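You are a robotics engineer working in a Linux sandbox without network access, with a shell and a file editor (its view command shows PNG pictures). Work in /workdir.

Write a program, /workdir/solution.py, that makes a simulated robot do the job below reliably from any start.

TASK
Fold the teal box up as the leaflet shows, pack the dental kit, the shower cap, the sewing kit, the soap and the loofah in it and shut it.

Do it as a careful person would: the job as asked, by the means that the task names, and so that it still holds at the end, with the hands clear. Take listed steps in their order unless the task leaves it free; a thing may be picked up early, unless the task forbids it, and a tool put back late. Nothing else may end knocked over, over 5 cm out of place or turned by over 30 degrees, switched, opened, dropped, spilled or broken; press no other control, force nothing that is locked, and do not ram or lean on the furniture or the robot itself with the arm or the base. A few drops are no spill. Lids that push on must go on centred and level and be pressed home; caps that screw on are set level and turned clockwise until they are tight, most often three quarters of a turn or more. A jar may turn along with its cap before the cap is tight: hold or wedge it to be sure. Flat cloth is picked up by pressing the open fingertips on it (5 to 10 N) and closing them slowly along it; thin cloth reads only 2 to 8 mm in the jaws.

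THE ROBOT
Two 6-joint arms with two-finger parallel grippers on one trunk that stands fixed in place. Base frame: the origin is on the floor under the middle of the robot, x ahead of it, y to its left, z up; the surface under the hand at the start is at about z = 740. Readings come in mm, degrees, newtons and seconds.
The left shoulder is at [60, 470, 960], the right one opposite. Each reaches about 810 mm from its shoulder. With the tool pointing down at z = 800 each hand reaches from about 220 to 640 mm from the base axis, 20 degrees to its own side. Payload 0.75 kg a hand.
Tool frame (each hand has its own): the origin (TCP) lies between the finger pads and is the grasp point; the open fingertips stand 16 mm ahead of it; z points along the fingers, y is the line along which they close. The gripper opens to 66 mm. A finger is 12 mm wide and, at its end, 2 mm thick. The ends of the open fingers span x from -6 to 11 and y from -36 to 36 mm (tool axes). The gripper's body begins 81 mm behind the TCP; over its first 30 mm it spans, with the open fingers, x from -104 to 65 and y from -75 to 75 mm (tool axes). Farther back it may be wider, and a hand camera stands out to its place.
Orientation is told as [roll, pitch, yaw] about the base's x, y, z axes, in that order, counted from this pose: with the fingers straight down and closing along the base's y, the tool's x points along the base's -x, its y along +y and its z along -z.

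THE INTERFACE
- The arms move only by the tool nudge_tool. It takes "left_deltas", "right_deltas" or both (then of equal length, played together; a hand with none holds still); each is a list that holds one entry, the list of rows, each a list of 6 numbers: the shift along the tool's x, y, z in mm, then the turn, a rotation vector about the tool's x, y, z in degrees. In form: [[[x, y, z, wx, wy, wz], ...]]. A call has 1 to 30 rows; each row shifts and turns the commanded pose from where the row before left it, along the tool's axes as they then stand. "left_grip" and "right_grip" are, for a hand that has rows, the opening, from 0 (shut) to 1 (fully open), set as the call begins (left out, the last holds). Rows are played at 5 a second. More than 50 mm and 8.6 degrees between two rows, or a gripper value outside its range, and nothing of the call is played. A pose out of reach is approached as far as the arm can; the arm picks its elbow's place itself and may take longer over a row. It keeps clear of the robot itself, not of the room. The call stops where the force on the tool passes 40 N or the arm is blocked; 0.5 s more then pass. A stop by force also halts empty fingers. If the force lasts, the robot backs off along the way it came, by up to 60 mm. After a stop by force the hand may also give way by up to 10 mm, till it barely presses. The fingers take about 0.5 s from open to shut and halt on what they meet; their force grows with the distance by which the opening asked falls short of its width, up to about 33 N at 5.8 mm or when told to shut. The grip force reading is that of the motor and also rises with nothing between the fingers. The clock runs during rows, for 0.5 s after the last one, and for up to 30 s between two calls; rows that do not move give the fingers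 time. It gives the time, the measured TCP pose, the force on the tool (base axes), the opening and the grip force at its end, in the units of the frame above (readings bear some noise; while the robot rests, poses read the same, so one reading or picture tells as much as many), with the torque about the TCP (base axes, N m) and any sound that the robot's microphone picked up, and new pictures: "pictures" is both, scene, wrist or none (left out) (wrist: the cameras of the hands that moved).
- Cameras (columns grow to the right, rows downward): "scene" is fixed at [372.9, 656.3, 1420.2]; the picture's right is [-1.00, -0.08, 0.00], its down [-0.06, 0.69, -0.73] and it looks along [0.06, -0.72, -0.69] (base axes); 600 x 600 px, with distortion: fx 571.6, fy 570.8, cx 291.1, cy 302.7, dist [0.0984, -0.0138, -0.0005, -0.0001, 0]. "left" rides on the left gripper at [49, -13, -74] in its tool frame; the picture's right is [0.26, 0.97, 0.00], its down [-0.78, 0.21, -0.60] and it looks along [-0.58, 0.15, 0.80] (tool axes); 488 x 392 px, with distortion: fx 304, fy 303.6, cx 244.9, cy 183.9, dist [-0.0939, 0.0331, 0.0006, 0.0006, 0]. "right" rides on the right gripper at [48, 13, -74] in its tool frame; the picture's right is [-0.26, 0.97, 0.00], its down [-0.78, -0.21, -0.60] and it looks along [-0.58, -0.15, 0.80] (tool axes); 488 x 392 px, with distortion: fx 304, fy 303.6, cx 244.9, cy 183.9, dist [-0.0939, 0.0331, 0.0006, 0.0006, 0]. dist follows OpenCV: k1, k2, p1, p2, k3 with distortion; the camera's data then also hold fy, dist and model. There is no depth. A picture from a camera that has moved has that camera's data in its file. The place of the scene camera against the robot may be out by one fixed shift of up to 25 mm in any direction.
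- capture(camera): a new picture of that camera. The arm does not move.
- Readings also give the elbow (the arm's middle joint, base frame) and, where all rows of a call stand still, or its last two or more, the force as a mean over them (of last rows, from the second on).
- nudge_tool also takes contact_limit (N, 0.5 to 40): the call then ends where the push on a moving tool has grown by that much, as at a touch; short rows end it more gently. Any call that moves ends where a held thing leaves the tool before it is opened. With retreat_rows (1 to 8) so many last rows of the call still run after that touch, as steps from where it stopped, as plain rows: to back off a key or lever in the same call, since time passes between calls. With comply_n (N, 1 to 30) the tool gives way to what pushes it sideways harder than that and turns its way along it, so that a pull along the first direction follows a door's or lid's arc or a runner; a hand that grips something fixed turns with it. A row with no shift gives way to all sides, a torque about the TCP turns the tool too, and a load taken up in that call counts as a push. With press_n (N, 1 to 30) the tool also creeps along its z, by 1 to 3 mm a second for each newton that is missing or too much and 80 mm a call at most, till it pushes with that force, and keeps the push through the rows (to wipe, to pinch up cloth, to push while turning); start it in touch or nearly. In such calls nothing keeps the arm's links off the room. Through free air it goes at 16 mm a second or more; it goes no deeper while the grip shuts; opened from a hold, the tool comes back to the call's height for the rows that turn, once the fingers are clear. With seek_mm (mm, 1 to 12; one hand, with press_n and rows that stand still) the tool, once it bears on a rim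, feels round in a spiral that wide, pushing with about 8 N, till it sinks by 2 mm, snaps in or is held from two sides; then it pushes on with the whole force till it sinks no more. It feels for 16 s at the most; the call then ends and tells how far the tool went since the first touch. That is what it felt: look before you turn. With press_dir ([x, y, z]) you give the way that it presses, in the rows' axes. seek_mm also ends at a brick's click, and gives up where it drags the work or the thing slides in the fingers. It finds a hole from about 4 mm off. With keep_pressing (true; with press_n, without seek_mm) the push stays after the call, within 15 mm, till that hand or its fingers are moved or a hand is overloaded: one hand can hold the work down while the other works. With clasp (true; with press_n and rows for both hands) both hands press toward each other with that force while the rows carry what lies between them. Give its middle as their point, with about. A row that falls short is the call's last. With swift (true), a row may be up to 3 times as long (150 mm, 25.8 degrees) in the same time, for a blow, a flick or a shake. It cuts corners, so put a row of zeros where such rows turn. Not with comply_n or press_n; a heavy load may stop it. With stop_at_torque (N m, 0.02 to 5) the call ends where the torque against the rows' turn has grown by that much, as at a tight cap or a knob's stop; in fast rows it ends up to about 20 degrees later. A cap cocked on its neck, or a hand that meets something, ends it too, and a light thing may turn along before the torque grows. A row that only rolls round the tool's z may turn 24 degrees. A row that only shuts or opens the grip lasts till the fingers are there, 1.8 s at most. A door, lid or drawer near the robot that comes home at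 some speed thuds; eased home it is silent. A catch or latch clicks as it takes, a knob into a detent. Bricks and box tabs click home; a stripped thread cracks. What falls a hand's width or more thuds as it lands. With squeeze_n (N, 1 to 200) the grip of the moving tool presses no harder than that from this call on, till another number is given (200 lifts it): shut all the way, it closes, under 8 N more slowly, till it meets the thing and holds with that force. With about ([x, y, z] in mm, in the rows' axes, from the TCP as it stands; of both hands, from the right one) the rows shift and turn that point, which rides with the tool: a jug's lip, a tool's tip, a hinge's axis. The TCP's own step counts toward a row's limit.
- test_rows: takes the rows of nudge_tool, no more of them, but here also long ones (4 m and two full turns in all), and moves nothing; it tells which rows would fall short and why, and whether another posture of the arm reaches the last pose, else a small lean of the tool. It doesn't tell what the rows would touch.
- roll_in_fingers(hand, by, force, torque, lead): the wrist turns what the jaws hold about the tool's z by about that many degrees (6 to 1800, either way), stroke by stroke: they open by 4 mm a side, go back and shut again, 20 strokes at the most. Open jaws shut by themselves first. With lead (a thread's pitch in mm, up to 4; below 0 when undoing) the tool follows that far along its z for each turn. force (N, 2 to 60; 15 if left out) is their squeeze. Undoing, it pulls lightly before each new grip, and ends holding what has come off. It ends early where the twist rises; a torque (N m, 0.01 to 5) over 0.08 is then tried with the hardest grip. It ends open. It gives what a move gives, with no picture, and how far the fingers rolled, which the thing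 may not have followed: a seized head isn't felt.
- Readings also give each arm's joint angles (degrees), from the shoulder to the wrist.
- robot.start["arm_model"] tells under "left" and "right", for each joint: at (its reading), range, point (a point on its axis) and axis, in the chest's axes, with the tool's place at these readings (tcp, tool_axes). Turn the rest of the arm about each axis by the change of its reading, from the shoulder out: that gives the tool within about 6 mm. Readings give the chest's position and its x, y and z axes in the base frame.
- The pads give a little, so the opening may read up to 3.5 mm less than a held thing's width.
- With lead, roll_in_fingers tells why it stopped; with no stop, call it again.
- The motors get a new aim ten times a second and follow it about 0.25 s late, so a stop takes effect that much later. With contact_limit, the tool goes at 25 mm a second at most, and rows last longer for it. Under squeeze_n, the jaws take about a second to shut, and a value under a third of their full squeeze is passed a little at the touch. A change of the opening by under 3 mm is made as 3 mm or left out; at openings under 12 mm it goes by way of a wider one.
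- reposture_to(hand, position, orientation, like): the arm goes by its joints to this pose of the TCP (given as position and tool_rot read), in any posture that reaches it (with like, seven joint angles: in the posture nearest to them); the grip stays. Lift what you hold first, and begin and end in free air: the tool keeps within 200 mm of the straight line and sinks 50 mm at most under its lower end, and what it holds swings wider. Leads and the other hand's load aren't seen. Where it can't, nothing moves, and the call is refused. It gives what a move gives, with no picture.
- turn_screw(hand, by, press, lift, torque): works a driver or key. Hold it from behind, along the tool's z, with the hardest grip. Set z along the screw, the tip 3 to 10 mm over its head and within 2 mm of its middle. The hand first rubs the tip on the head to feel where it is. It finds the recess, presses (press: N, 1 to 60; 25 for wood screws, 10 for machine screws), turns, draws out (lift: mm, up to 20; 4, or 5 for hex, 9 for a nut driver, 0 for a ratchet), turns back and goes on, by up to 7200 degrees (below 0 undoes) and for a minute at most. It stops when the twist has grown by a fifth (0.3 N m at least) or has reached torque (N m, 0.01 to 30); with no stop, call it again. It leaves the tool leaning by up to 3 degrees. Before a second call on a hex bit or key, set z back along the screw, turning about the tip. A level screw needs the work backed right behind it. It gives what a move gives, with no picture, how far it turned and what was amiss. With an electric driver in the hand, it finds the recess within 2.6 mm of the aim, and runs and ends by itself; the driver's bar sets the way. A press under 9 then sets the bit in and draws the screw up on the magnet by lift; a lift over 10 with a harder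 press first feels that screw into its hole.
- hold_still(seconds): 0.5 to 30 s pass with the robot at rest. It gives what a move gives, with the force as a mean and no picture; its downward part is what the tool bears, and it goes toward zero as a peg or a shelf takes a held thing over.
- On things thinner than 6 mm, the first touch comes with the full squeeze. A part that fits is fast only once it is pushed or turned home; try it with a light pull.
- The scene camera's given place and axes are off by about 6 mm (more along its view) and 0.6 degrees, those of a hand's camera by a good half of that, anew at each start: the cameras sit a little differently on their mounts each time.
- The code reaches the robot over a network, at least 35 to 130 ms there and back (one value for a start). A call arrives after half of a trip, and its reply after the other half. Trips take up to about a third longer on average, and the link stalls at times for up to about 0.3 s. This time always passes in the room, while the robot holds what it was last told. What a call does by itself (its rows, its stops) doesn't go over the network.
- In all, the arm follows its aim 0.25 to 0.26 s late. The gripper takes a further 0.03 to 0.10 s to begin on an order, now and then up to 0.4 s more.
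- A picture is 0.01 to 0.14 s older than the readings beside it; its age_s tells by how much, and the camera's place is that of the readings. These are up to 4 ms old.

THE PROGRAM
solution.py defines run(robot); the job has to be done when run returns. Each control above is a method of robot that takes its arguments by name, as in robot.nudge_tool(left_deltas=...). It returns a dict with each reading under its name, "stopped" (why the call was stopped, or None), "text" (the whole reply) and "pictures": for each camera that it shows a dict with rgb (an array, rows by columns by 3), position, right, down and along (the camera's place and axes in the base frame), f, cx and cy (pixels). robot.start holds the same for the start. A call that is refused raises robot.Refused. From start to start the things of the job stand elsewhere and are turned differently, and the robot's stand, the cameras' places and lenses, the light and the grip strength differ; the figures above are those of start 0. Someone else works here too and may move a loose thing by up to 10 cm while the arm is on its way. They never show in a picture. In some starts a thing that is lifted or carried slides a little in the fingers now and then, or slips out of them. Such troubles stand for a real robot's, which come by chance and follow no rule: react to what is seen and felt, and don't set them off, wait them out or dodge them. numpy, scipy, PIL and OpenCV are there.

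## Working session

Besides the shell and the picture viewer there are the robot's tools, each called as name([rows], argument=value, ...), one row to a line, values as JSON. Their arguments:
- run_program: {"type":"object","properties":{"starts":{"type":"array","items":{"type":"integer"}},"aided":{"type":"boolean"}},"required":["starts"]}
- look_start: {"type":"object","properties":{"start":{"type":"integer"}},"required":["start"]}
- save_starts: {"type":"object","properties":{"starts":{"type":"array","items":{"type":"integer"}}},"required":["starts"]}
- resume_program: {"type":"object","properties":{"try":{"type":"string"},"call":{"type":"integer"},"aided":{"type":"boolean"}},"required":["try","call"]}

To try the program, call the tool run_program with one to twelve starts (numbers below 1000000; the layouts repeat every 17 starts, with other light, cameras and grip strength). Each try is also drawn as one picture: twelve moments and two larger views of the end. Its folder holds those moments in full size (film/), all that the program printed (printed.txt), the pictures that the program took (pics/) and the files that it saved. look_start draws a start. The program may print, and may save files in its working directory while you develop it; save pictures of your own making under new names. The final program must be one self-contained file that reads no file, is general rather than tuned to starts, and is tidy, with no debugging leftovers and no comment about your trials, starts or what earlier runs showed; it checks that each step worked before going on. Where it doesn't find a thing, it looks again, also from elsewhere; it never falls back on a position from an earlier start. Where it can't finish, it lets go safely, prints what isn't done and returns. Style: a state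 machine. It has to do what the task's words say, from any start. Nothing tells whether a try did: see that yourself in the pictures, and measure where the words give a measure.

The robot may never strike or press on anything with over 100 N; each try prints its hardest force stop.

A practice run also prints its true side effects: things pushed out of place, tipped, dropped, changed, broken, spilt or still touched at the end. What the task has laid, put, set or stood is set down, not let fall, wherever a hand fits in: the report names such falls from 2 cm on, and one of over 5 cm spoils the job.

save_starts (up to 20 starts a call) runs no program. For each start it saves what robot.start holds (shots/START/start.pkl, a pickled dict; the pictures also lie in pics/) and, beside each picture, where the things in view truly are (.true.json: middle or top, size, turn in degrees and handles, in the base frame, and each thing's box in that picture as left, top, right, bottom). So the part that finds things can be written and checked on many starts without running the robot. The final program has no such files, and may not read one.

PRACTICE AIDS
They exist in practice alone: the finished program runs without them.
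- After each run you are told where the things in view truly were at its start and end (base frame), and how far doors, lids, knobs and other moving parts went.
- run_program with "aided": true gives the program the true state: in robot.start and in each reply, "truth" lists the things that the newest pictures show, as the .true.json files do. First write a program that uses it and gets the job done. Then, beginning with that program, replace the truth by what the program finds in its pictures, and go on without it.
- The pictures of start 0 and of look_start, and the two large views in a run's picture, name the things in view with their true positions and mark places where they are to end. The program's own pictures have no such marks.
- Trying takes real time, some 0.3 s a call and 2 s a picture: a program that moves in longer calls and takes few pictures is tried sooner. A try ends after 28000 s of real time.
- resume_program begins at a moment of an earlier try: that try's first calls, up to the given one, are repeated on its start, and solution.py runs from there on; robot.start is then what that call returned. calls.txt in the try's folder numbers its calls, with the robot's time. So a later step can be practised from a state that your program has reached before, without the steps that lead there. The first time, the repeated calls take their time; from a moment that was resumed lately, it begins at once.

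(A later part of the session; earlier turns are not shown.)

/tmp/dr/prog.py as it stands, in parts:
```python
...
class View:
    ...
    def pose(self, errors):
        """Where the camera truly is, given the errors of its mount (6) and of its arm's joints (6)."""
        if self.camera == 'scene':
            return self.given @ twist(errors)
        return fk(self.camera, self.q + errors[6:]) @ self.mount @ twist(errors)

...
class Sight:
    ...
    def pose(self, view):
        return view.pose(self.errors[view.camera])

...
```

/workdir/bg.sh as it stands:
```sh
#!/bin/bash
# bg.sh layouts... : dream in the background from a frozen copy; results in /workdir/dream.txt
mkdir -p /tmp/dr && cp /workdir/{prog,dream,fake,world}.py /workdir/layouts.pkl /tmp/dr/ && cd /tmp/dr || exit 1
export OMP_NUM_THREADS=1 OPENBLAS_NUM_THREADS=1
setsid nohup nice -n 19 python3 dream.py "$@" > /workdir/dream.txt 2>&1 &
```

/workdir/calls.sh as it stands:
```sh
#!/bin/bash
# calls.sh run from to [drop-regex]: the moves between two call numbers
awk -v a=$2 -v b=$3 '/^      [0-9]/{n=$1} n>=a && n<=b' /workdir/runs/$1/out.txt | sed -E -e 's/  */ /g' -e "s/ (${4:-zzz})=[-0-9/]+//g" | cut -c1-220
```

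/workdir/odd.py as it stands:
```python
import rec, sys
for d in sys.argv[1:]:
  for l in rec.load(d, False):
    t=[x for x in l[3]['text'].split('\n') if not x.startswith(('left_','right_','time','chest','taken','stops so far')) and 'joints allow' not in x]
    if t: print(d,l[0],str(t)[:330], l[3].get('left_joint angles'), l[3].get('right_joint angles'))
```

```bash
cd /workdir && cat > flow.sh <<'EOF'
#!/bin/bash
# flow.sh NNN : one paragraph for each start of a run
for d in /workdir/runs/$1*; do echo "## $(basename $d)"; grep -v -E '^      [0-9]|^   see|^      STOP' $d/out.txt | sed -E 's/^== ([0-9]+) t[0-9]+ real[0-9]+ (fold )?/\1:/; s/ (left|right) margin /(\1 /; s/\((l|r)[a-z]+ ([0-9]+)/(\1\2)/; s/ \(the readings are.*//; s/; the commanded pose.*//; s/the force on the tool passed its limit at/F/; s/right_/r/g; s/left_/l/g; s/front_ear/fe/g; s/back_ear/be/g; s/move_box/mv/; s/^Not done.*/GAVE UP/' | cut -c1-160 | tr '\n' ' '; echo; done
EOF
chmod +x flow.sh; ./flow.sh 061; cat dream.txt
```

```text
## 061_start0
0:survey 25:right(r18) 55:mv 67:left(l17) left: stopped in row 5 (left hand): F 40 N 88:left(l16) left: stopped in row 5 (left hand): F 40 N 110:left(l16) == end 141 t241 real310 ['left', 'right'] 
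## 061_start2
0:survey 21:right(l28) 50:mv 50:make_room Trouble: the fingers stand on something 61:review 65:mv Trouble: no place for the fold left GAVE UP == end 69 t125 real173 ['right'] 
## 061_start4
0:survey 21:right(l28) 50:left(r27) 80:lfe(r28) 103:rbe(l28) 127:mv 139:rfe(r28) 162:lbe(l28) 185:front(r28) 216:inner(r28) inner: stopped in row 3 (right hand): F 49 N 239:inner(r27) inner: stopped in row 3 (right hand): F 49 N 262:inner(r19) inner: stopped in row 5 (right hand): F 49 N == end 285 t452 real592 ['front', 'left', 'lbe', 'lfe', 'right', 'rbe', 'rfe'] 
## 061_start7
0:survey 23:right(l25) 53:mv 65:left(r28) 95:rfe(l28) 119:lfe(r28) 143:mv 155:rbe(l28) 178:lbe(l28) Trouble: out of reach The right hand is held up: out of reach 183:review Trouble: stopped in row 3 (right hand): the arm was blocked (hand on the other arm) 189:review 194:lbe(l28) lbe: the card is not between the jaws 214:lbe(l28) lbe: the card is not between the jaws 233:lbe(l28) lbe: the card is not between the jaws == end 252 t402 real515 ['left', 'lfe', 'right', 'rbe', 'rfe'] 
./bg.sh: line 5: setsid: command not found
```

```bash
cd /workdir && sed -i 's/setsid //' bg.sh; ./calls.sh 061_start0 71 84 'R|rfe|rbe'; echo; ./calls.sh 061_start2 53 58 'R|rfe|rbe'; echo;  ./calls.sh 061_start4 224 232 'rbe|lbe' | sed -E 's/ L\[[^g]*g0//'; echo; python3 odd.py 061_start7; ./calls.sh 061_start7 174 214 'rfe|lfe|R' | grep -v STOP
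```

```text
 72 R[65 -54 21] e[4 6 15] F[-2 -11 3] g0 404,179,742/-24/0
 73 R[63 -61 4] e[3 -1 -2] F[0 4 16] g0 403,178,741/-24/0
 75 L[31 17 53] e[-1 4 3] F[5 -2 0] g66 R[-165 67 4] e[-3 1 -2] F[0 0 17] g0 403,178,741/-24/0
 76 L[27 16 21] e[-1 4 4] F[3 -2 2] g66 R[-165 67 4] e[-3 1 -2] F[1 0 17] g0 403,178,741/-24/0
 77 L[27 13 5] e[0 1 0] F[7 -4 11] g66 R[-165 67 4] e[-3 1 -2] F[0 -4 16] g0 403,178,741/-24/0
 78 L[27 13 5] e[0 1 0] F[5 -1 17] g66 R[-165 67 4] e[-3 1 -2] F[-2 -9 15] g0 403,178,741/-24/0
 STOP stopped in row 5 (left hand): the force on the tool passed its limit at 40 N (the readings are from after the stop); the commanded pose is now the measured one
 79 L[27 13 4] e[0 0 0] F[1 -1 8] g66 R[-164 67 4] e[0 0 0] F[-1 -2 1] g0 403,178,742/-24/0
left: stopped in row 5 (left hand): the force on the tool passed its limit at 40 N (the readings are from after the stop); the commanded pose is now the measured one
 80 L[-128 -8 5] e[1 -1 0] F[3 -1 -4] g66 403,178,741/-24/0
 81 L[-127 -7 118] e[1 0 4] F[1 0 -6] g66 403,178,741/-24/0
 82 R[64 -60 7] e[1 2 3] F[3 13 -6] g0 403,178,742/-24/0
 83 R[63 -59 80] e[0 2 11] F[1 1 -5] g0 403,178,742/-24/0
 84 L[1 30 208] e[1 1 6] F[-7 1 -1] g66 403,178,742/-24/0

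 54 R[17 -251 74] e[4 1 17] F[-10 -1 2] g0 271,193,742/44/0
 55 R[18 -251 49] e[4 1 16] F[1 1 2] g0 271,193,742/44/0
 56 R[15 -252 13] e[2 0 11] F[-8 -2 2] g0 271,193,742/44/0
 57 R[16 -252 11] e[2 0 8] F[1 0 2] g0 271,193,742/44/0
Trouble: the fingers stand on something
 58 L[140 -136 173] e[-1 0 4] F[2 -9 -2] g66 271,193,742/44/0

 224 R[82 2 121] e[-6 2 5] F[3 0 1] g66 389,56,741/-30/0 fr=42 to=52 in=5 R=89 rfe=91 L=90 lfe=90
 225 R[84 1 76] e[-5 0 6] F[-2 0 2] g66 389,56,741/-30/0 fr=42 to=52 in=5 rfe=90 lfe=88
 226 R[24 1 89] e[-5 1 7] F[11 0 0] g66 389,56,742/-30/0 fr=65 to=63 in=6 rfe=90 lfe=88
 227 R[3 1 78] e[-4 1 6] F[12 0 2] g66 389,56,741/-30/0 fr=76 to=70 in=7 rfe=90 lfe=89
 228 R[-9 1 53] e[-5 1 5] F[10 0 4] g66 389,56,741/-30/0 fr=82 to=91 in=10 rfe=90 lfe=89
 229 R[-20 1 55] e[-4 1 7] F[13 -1 6] g44 389,56,741/-30/0 fr=88 to=83 in=9 rfe=90 lfe=90
 230 R[-25 1 55] e[-8 0 31] F[6 0 35] g46 389,56,741/-30/0 fr=91 to=82 in=7 rfe=112 lfe=112
 STOP stopped in row 3 (right hand): the force on the tool passed its limit at 49 N (the readings are from after the stop); the commanded pose is now the measured one
 231 R[-24 1 55] e[0 0 0] F[5 1 6] g45 390,57,741/-30/0 fr=91 to=82 in=7 rfe=106 lfe=106
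inner: stopped in row 3 (right hand): the force on the tool passed its limit at 49 N (the readings are from after the stop); the commanded pose is now the measured one
 232 R[1 -61 59] e[0 2 4] F[0 -4 -2] g59 390,57,741/-30/0 fr=80 to=62 in=5 rfe=91 lfe=89

061_start7 179 ['left hand out of reach, approached as far as the arm can: row 17 (row 17: the arm would meet the other arm; short by 11.0 mm and 2.0 degrees)'] [40.9, 16.8, 0.0, 108.3, 9.9, 58.1, 141.5] [73.9, 44.3, 0.0, 58.3, -30.0, 40.4, 134.7]
061_start7 183 ['right hand out of reach, approached as far as the arm can: row 1 (row 1: the arm would meet the other arm; short by 7.0 mm and 0.0 degrees)'] [42.4, 12.7, 0.0, 107.0, 9.3, 61.3, 142.7] [73.2, 44.3, 0.0, 57.4, -30.5, 41.5, 134.9]
061_start7 185 ['stopped in row 3 (right hand): the arm was blocked (hand on the other arm); the commanded pose is now the measured one'] [36.0, 19.6, 0.0, 89.4, 41.5, 49.5, 104.1] [66.4, 38.2, 0.0, 57.6, -26.3, 48.0, 136.2]
 174 R[-70 -175 74] e[5 3 6] F[0 0 -5] g0 381,41,742/-6/0 rbe=90 lbe=90
 175 L[38 66 225] e[2 0 7] F[1 -1 -4] g66 R[-65 108 169] e[1 3 13] F[-1 -12 0] g66 381,41,742/-6/0 rbe=90 L=87 lbe=90
 see 178 box [374.8 41. -5.6 0. ] err [-6.2 0. ] 0.4 tilt 0 moved 1 rbe=90/90 L=90/87 lbe=-31/-29
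== 178 t315 real423 fold left_back_ear left margin 28
 179 L[-71 158 105] e[0 0 0] F[11 4 -4] g60 381,41,742/-6/0 rbe=90 L=87 lbe=-29
Trouble: out of reach
 180 L[-71 155 110] e[-1 -3 5] F[8 3 -4] g66 381,41,742/-6/0 rbe=90 L=87 lbe=-29
 181 L[-76 151 133] e[-5 -7 8] F[1 5 -8] g66 381,41,742/-6/0 rbe=90 L=87 lbe=-29
 182 R[-59 108 174] e[2 0 5] F[-2 2 -4] g64 381,41,742/-6/0 rbe=90 L=87 lbe=-29
 183 R[-59 108 175] e[0 0 0] F[-3 -7 -6] g64 381,41,742/-6/0 rbe=90 L=87 lbe=-29
The right hand is held up: out of reach
== 183 t327 real431 review
 184 L[55 51 219] e[19 36 -5] F[-12 31 -10] g66 381,41,742/-6/0 rbe=90 L=87 lbe=-29
 185 R[9 61 227] e[0 0 0] F[-3 -10 -2] g66 381,41,742/-6/0 rbe=90 L=87 lbe=-29
Trouble: stopped in row 3 (right hand): the arm was blocked (hand on the other arm); the commanded pose is now the measured one
 186 L[50 59 218] e[8 24 -3] F[8 -5 -2] g66 381,41,742/-6/0 rbe=90 L=87 lbe=-29
 187 L[50 60 237] e[8 24 -4] F[2 -1 -6] g66 381,41,742/-6/0 rbe=90 L=87 lbe=-29
 188 R[15 66 236] e[3 3 7] F[-2 -6 -1] g66 381,41,742/-6/0 rbe=90 L=87 lbe=-29
 189 R[14 64 257] e[2 2 8] F[0 1 -5] g66 381,41,742/-6/0 rbe=90 L=87 lbe=-29
== 189 t335 real437 review
 190 R[-134 66 186] e[1 5 11] F[-1 -13 -2] g66 381,41,742/-6/0 rbe=90 L=87 lbe=-29
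 191 L[42 37 222] e[6 22 -2] F[0 0 3] g66 381,41,742/-6/0 rbe=90 L=87 lbe=-29
 see 194 box [374.5 41.1 -5.7 0. ] err [-6.5 0.1] 0.3 tilt 0 moved 0 rbe=89/90 L=89/87 lbe=-31/-29
== 194 t339 real444 fold left_back_ear left margin 28
 195 L[-90 158 77] e[22 36 -8] F[4 -4 -3] g60 381,41,742/-6/0 rbe=90 L=87 lbe=-29
 196 R[-70 -170 38] e[5 7 5] F[4 7 -4] g0 381,41,742/-6/0 rbe=89 lbe=-29
 see 199 box [374.4 41.1 -5.6 0. ] err [-6.6 0.1] 0.4 tilt 0 moved 0 rbe=90/90 L=86/87 lbe=-29/-29
 200 R[-69 -170 7] e[6 8 4] F[0 -1 2] g0 381,41,742/-6/0 rbe=90 lbe=-29
 201 R[-70 -172 3] e[5 6 0] F[-1 1 14] g0 381,41,742/-6/0 rbe=90 lbe=-29
 203 L[-12 -76 77] e[-22 -37 -8] F[-5 5 -3] g60 R[-31 255 3] e[-5 -6 0] F[1 -1 14] g0 381,41,742/-6/0 rbe=90 lbe=-29
 204 L[-13 -75 54] e[-23 -35 -9] F[-1 2 3] g60 R[-31 255 3] e[-5 -6 0] F[0 -1 15] g0 381,41,742/-6/0 rbe=90 lbe=-29
 205 L[-8 -70 35] e[-18 -30 -3] F[-1 2 3] g60 R[-31 255 3] e[-5 -6 0] F[0 -1 14] g0 381,41,742/-6/0 rbe=90 lbe=-29
 206 L[-8 -70 34] e[-18 -31 -4] F[-1 2 2] g0 R[-31 255 3] e[-5 -6 0] F[0 -1 15] g0 381,41,742/-6/0 rbe=90 lbe=-29
left_back_ear: the card is not between the jaws
 207 L[-72 184 35] e[20 30 1] F[4 -6 -4] g14 381,41,742/-6/0 rbe=89 lbe=-29
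 208 L[-77 181 114] e[16 28 0] F[0 -1 -5] g14 381,41,742/-6/0 rbe=89 lbe=-29
 209 R[-70 -172 3] e[5 5 0] F[0 -1 0] g0 380,40,742/-6/0 rbe=89 lbe=-29
 210 R[-68 -171 72] e[6 7 4] F[-1 -1 -5] g0 380,40,742/-6/0 rbe=89 lbe=-29
 211 L[43 177 281] e[10 22 3] F[-4 0 -1] g66 R[-137 71 237] e[2 2 11] F[-3 -9 -1] g66 380,40,742/-6/0 rbe=90 lbe=-29
 see 214 box [374.9 40.9 -5.6 0. ] err [-5.1 0.9] 0.4 tilt 0 moved 1 rbe=90/90 L=90/87 lbe=-32/-29
== 214 t361 real469 fold left_back_ear left margin 28
```

```bash
cd /workdir && wc -l src/* && cat cfg.json && nproc
```

```text
  208 src/p1_geometry.py
  146 src/p2_shapes.py
  168 src/p3_vision.py
  226 src/p4_motion.py
  194 src/p5_strokes.py
  311 src/p6_plan.py
   76 src/p7_pack.py
  458 src/p8_job.py
 1787 total
{"troubles": 2, "folds": 2, "real": 1500}
2
```

```bash
cd /workdir && cat src/p1_geometry.py src/p2_shapes.py
```

```text
"""Folds the teal mailer box, packs the five sundries into it and shuts it.

Lengths are in mm, angles in degrees, forces in N. Poses are 4x4 matrices.
"""
import itertools
from collections import namedtuple

import cv2
import numpy as np
from scipy.ndimage import map_coordinates
from scipy.spatial.transform import Rotation

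TABLE = 740.0
HANDS = ('left', 'right')
OTHER = {'left': 'right', 'right': 'left'}


class Failed(Exception):
    """A step did not work out."""


class Hopeless(Failed):
    """Trying again would not help."""


class Blocked(Failed):
    """A move was stopped or fell short."""


# ------------------------------------------------------------------ geometry

inv = np.linalg.inv


def sind(a):
    return np.sin(np.radians(a))


def cosd(a):
    return np.cos(np.radians(a))


def atand(y, x):
    return np.degrees(np.arctan2(y, x))


def wrap(a):
    return (a + 180) % 360 - 180


def norm(v):
    return np.sqrt(np.einsum('...i,...i', v, v))


def grid(*axes):
    return np.stack(np.meshgrid(*axes, indexing='ij'), -1).reshape(-1, len(axes)).astype(float)


def rot(axis, deg):
    """A turn, or an array of them, about 'x', 'y' or 'z'."""
    i, j = {'x': (1, 2), 'y': (2, 0), 'z': (0, 1)}[axis]
    M = np.zeros(np.shape(deg) + (4, 4)) + np.eye(4)
    M[..., i, i] = M[..., j, j] = cosd(deg)
    M[..., j, i] = sind(deg)
    M[..., i, j] = -M[..., j, i]
    return M


def shift(x=0., y=0., z=0.):
    """A shift, or an array of them."""
    M = np.zeros(np.broadcast(x, y, z).shape + (4, 4)) + np.eye(4)
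    M[..., 0, 3], M[..., 1, 3], M[..., 2, 3] = x, y, z
    return M


def rigid(position, axes):
    M = shift(*position)
    M[:3, :3] = axes
    return M


def twist(v):
    """The pose made of a shift and a rotation vector."""
    return rigid(v[:3], Rotation.from_rotvec(v[3:6], degrees=True).as_matrix())


def untwist(M):
    return np.r_[M[:3, 3], Rotation.from_matrix(M[:3, :3]).as_rotvec(degrees=True)]


def apply(M, points):
    """Points taken through a pose, or through each of an array of poses."""
    return np.asarray(points, float) @ np.swapaxes(M[..., :3, :3], -1, -2) + (M[..., None, :3, 3] if M.ndim > 2 else M[:3, 3])


def line(A, B, mm=25., deg=6., least=1):
    """Poses from A (left out) to B in equal steps."""
    d = untwist(inv(A) @ B)
    n = max(least, int(np.ceil(max(norm(d[:3]) / mm, norm(d[3:]) / deg) - 1e-9)))
    return [A @ twist(d * (i + 1) / n) for i in range(n)]


def gap(balls, blocks):
    """The least distance between balls (centres, radii) and blocks (pose, half sizes)."""
    centres, radii = balls
    least = np.full(centres.shape[:-2], 99.)
    for pose, half in blocks:
        d = abs((centres - pose[:3, 3]) @ pose[:3, :3]) - half
        deepest = np.maximum(np.maximum(d[..., 0], d[..., 1]), d[..., 2])
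        least = np.minimum(least, (np.where(deepest < 0, deepest, norm(np.maximum(d, 0))) - radii).min(-1))
    return least


# ------------------------------------------------------------------ the arms

SHOULDER = {'left': np.array([60., 470, 960]), 'right': np.array([60., -470, 960])}
UPPER_ARM, FOREARM, HAND, ELBOW_SET = 305.9, 300.0, 199.7, 11.3
TIP, OPEN = 16.0, 66.0
DOWN = np.diag([-1., 1., -1., 1.])
DECK = (shift(-328, 0, 336), np.array([500., 1000, 500]))
COLUMN = (shift(z=500), np.array([80., 80, 500]))
PEDESTALS = [(shift(*at[:2], 900), np.array([110., 110, 250])) for at in SHOULDER.values()]
TABLE_TOP = (shift(z=TABLE - 500), np.array([2000., 2000, 500]))


def mirrored(balls, middle):
    return np.r_[balls, np.multiply(balls, [1, -1, 1, 1]), middle].astype(float)


# Balls (x, y, z, radius in the tool frame) over the hull that the robot keeps clear of itself.
HULL = mirrored([[0, 35, 3, 11], [15, 55, -13, 0], [24, 56, -45, 5], [-25, 55, -39, 3], [27, 69, -77, 0], [-17, 69, -74, 5],
                 [-3, 73, -91, 8], [0, 28, -90, 8], [0, 42, -35, 12], [54, 21, -84, 6]],
                [[-96, 0, -115, 21], [-60, 0, -125, 14], [-25, 0, -141, 11], [0, 0, -125, 20], [2, 0, -166, 34], [1, 0, -206, 30]])


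def hand_balls(opening):
    """Balls over the hand itself at this opening."""
    w = opening / 2
    return mirrored([[0, w + 2, 7, 7], [0, w + 4, -12, 11], [0, w + 8, -35, 17], [0, w + 12, -58, 23], [0, 60, -90, 17],
                     [0, 28, -92, 18], [46, 13, -88, 19]],
                    [[-86, 0, -120, 28], [-45, 0, -125, 22], [0, 0, -125, 38], [0, 0, -165, 36], [0, 0, -205, 42]])


def placed(balls, M):
    return apply(M, balls[:, :3]), balls[:, 3]


def solve(hand, M):
    """Joint angles, elbow and wrist for tool poses."""
    wrist = M[..., :3, 3] - HAND * M[..., :3, 2]
    w = wrist - SHOULDER[hand]
    head = np.arctan2(w[..., 1], w[..., 0])
    bend = np.arccos(np.clip((norm(w) ** 2 - UPPER_ARM ** 2 - FOREARM ** 2) / (2 * UPPER_ARM * FOREARM), -1, 1))
    up = np.arctan2(norm(w[..., :2]), w[..., 2]) - np.arctan2(FOREARM * np.sin(bend), UPPER_ARM + FOREARM * np.cos(bend))
    c, s = np.cos(head)[..., None], np.sin(head)[..., None]
    elbow = SHOULDER[hand] + UPPER_ARM * np.concatenate([np.sin(up)[..., None] * c, np.sin(up)[..., None] * s, np.cos(up)[..., None]], -1)
    out, Y = c * M[..., 0, :3] + s * M[..., 1, :3], c * M[..., 1, :3] - s * M[..., 0, :3]
    c, s = np.cos(up + bend)[..., None], np.sin(up + bend)[..., None]
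    X, Z = c * out - s * M[..., 2, :3], s * out + c * M[..., 2, :3]
    q = np.stack([head, up, bend, np.arctan2(Y[..., 2], X[..., 2]), np.arccos(np.clip(Z[..., 2], -1, 1)), np.arctan2(Z[..., 1], -Z[..., 0])], -1)
    return np.degrees(q) + [0, -ELBOW_SET, ELBOW_SET, 0, 0, 0], elbow, wrist


def ik(hand, M):
    return solve(hand, M)[0]


def links(hand, q):
    """The frames of waist, elbow, forearm, wrist and tool at these joint angles."""
    q = np.moveaxis(np.asarray(q, float), -1, 0)
    waist = shift(*SHOULDER[hand]) @ rot('z', q[0])
    elbow = waist @ rot('y', q[1] + ELBOW_SET) @ shift(z=UPPER_ARM)
    fore = elbow @ rot('y', q[2] - ELBOW_SET) @ shift(z=FOREARM) @ rot('z', q[3])
    wrist = fore @ rot('y', q[4])
    return waist, elbow, fore, wrist, wrist @ rot('z', q[5]) @ shift(z=HAND)


def fk(hand, q):
    return links(hand, q)[-1]


def arm_balls(hand, M, balls=HULL):
    """Balls over hand, forearm and upper arm."""
    _, elbow, wrist = solve(hand, M)
    t = np.arange(1, 7)[:, None] / 6
    fore = wrist[..., None, :] + t * (elbow - wrist)[..., None, :]
    upper = elbow[..., None, :] + t[:4] * (SHOULDER[hand] - elbow)[..., None, :]
    return np.concatenate([apply(M, balls[:, :3]), fore, upper], -2), np.r_[balls[:, 3], [33] * 5, 48, [38] * 4]


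def reach(hand, M):
    """The room (about mm) left to the ends of the joints and to the robot's deck."""
    q, _, wrist = solve(hand, M)
    span = norm(wrist - SHOULDER[hand])
    joints = np.minimum.reduce([596 - span, span - 170, 3 * (66 - q[..., 1]), 3 * (150 - abs(q[..., 3])),
                                3 * (121 - q[..., 4]), 3 * (q[..., 4] - 12), 3 * (167 - abs(q[..., 5]))])
    return np.minimum(joints + 10, gap(placed(HULL, M), [DECK, *PEDESTALS]))


def unbroken(hand, paths):
    """Whether the joints can follow these paths without a jump."""
    return (abs(np.diff(ik(hand, paths), axis=-2)) < 90).all((-1, -2))


def apart(first, second):
    """The room between two sets of balls, less what the robot keeps between its arms."""
    (A, a), (B, b) = first, second
    return (norm(A[..., :, None, :] - B[..., None, :, :]) - a[:, None] - b).min((-1, -2)) - 10
# ------------------------------------------------------------------ the things

class Shape:
    """Convex slabs on hinges. Each part: (parent, hinge point and heading, outline when all lie flat).

    A state holds x, y, z, yaw, the tilt about the first hinge, and one angle for each hinged part.
    """
    BARE_EDGES = True

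    def __init__(self, paint, thick, parts):
        self.paint, self.thick, self.names = paint, thick, list(parts)
        self.parents = [self.names.index(p) if p else None for p, _, _ in parts.values()]
        self.hinges = np.array([shift(x, y, thick / 2) @ rot('z', a) for _, (x, y, a), _ in parts.values()])
        self.unhinge = inv(self.hinges)
        self.outlines = [cv2.convexHull(np.float32(o))[:, 0].astype(float) for _, _, o in parts.values()]
        self.sides = np.zeros((len(parts), max(map(len, self.outlines)), 3))
        rim = []
        for k, outline in enumerate(self.outlines):
            for i, (a, b) in enumerate(zip(outline, np.roll(outline, -1, 0))):
                length = norm(b - a)
                out = np.array([b[1] - a[1], a[0] - b[0]]) / length
                self.sides[k, i] = *out, -out @ a
                n = int((length - 4) / min(8, np.ptp(outline, axis=0).max() / 12))
                rim += [[k, *(a + (b - a) * t), z, *out, 0] for t in (np.arange(n) + 1) / (n + 1) for z in (0, thick)]
        rim = np.array(rim)
        self.part, self.rim, self.outward = rim[:, 0].astype(int), rim[:, 1:4], rim[:, 4:]

    def index(self, name):
        """Where a state holds this value or the angle of this part."""
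        return (['x', 'y', 'z', 'yaw', 'tilt'] + self.names[1:]).index(name)

    def state(self, base=None, **values):
        s = np.r_[0, 0, TABLE, np.zeros(len(self.names) + 1)] if base is None else base.copy()
        for name, value in values.items():
            s[self.index(name)] = value
        return s

    def modes(self, **sigmas):
        """Ways in which a state may be off, each by its own amount."""
        return [self.state(0 * self.state(), **{name: sigma}) for name, sigma in sigmas.items()]

    def frames(self, state):
        """For each part, the pose that takes it from the flat pattern to its place."""
        F = self.hinges @ rot('y', -state[4:]) @ self.unhinge
        F[0] = stand(state) @ F[0]
        for k, parent in enumerate(self.parents[1:], 1):
            F[k] = F[parent] @ F[k]
        return F

    def crease(self, state, name):
        """The frame of a part's crease: on the parent's lower face, x across it and out, z up."""
        k = self.names.index(name)
        return self.frames(state)[self.parents[k]] @ self.hinges[k] @ shift(z=-self.thick / 2)

    def blocks(self, state, skip=()):
        return [(F @ shift(*(o.min(0) + o.max(0)) / 2, self.thick / 2), np.r_[np.ptp(o, axis=0), self.thick] / 2)
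                for F, o, name in zip(self.frames(state), self.outlines, self.names) if name not in skip]

    def rim_points(self, frames):
        return np.einsum('nij,nj->ni', frames[self.part, :3, :3], self.rim) + frames[self.part, :3, 3]

    def covers(self, frames, eye, rays):
        """Which of the rays from the eye meet the shape."""
        start = np.einsum('kji,kj->ki', frames[:, :3, :3], eye - frames[:, :3, 3])[:, None]
        way = rays @ frames[:, :3, :3]
        far = (self.thick / 2 - start[..., 2:]) / (way[..., 2:] + 1e-12)
        hit = start + far * way
        hit[..., 2] = 1
        return (((hit @ np.swapaxes(self.sides, 1, 2)).max(-1) <= 0) & (far[..., 0] > 0)).any(0)

    def silhouette(self, frames, eye):
        """The rim points at which the eye sees the paint end: their numbers, and the way out across the line of sight."""
        R, points = frames[self.part, :3, :3], self.rim_points(frames)
        side, face = np.einsum('nij,nj->ni', R, self.outward), R[..., 2] * np.sign(self.rim[:, 2:] - 1e-3)
        sight = points - eye
        n = np.flatnonzero((((sight * side).sum(1) > 0) | self.BARE_EDGES) != ((sight * face).sum(1) > 0))
        out = np.cross(np.cross(side[n], face[n]), sight[n])
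        out *= (np.sign((out * (side if self.BARE_EDGES else side + face)[n]).sum(1)) / (norm(out) + 1e-9))[:, None]
        free = ~self.covers(frames, eye, sight[n] + 4 * out)
        return n[free], out[free]


def stand(state):
    """The frame of a thing's footprint."""
    return shift(*state[:3]) @ rot('z', state[3])


def unplaced(state):
    """A state in the frame of its own footprint."""
    return np.r_[np.zeros(4), state[4:]]


def span(x, y0, y1, x1=None):
    """An outline from y0 to y1 that reaches x to both sides (x1 at the far end)."""
    return [(-x, y0), (x, y0), (x1 or x, y1), (-(x1 or x), y1)]


class Cuboid(Shape):
    BARE_EDGES = False

    def __init__(self, paint, length, width, height):
        super().__init__(paint, height, {'body': (None, (0, 0, 0), span(length / 2, -width / 2, width / 2))})
        self.size = np.array([length, width, height], float)


def blank():
    """The box's pattern: x to the right, y toward the lid, the origin under the middle of the base."""
    parts = {'base': (None, (0, 86.5, -90), span(101.5, -86.5, 86.5)),
             'front': ('base', (0, -86.5, -90), span(101.5, -86.5, -137.6)),
             'top': ('front', (0, -137.6, -90), span(98.5, -137.6, -144.4)),
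             'inner': ('top', (0, -144.4, -90), span(98.5, -144.4, -194.3, 96.5)),
             'back': ('base', (0, 86.5, 90), span(101.5, 86.5, 137.6)),
             'lid': ('back', (0, 137.6, 90), span(97.5, 137.6, 300.7)),
             'flap': ('lid', (0, 300.7, 90), span(92, 300.7, 344, 80))}
    for name, s in (('right', 1), ('left', -1)):
        parts[name] = ('base', (101.5 * s, 0, 90 - 90 * s), [(x * s, y) for x in (101.5, 153) for y in (-83, 83)])
        for end, e in (('front', -1), ('back', 1)):
            outline = ((104.5, 83), (151, 83), (151, 122), (141, 143), (104.5, 143))
            parts[f'{name}_{end}_ear'] = (name, (101.5 * s, 83 * e, 90 * e), [(x * s, y * e) for x, y in outline])
        outline = ((97, 143), (105, 144), (118, 156), (131, 173), (140.3, 190), (140.3, 277), (97, 294.5))
        parts[f'{name}_wing'] = ('lid', (97 * s, 233, 90 - 90 * s), [(x * s, y) for x, y in outline])
    return Shape(Paint(183, 22, .22), 3., parts)


# A hue, how far it may be off, and the least saturation.
Paint = namedtuple('Paint', 'hue slack saturation')

BOX = blank()
BOARD = Cuboid(None, 180, 240, 8)
ITEMS = {'dental kit': Cuboid(Paint(219, 16, .3), 150, 28, 20),
         'shower cap': Cuboid(Paint(346, 22, .2), 50, 46, 20),
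         'sewing kit': Cuboid(Paint(270, 25, .2), 56, 40, 17),
         'soap': Cuboid(Paint(103, 30, .22), 54, 40, 19),
         'loofah': Cuboid(Paint(30, 14, .55), 56, 38, 22)}

# The leaflet's face, with points on it that lie in its teal drawings and between them.
LEAFLET_FACE = shift(y=-96.5) @ rot('x', 60)
LEAFLET_PAINT = Paint(165, 42, .1)
LEAFLET_INK = [(x + d, y) for x, y in ((-101, 48), (101, 30), (101, 62), (-152, 142), (-54, 130), (52, 126), (152, 143),
                                       (-152, 218), (-52, 227), (52, 226), (152, 228)) for d in (-14, 14)]
LEAFLET_PAPER = [(x, y) for x in (-180, -25, 40, 170) for y in (25, 70)] + [(x, y) for x in (-100, 0, 100) for y in (115, 190, 280)]


def leaflet_blocks(pose, slack):
    return [(pose @ LEAFLET_FACE @ shift(y=150), np.array([210., 150, 0]) + slack),
            (pose @ shift(y=55, z=130), np.array([210., 42, 130]) + slack)]
```

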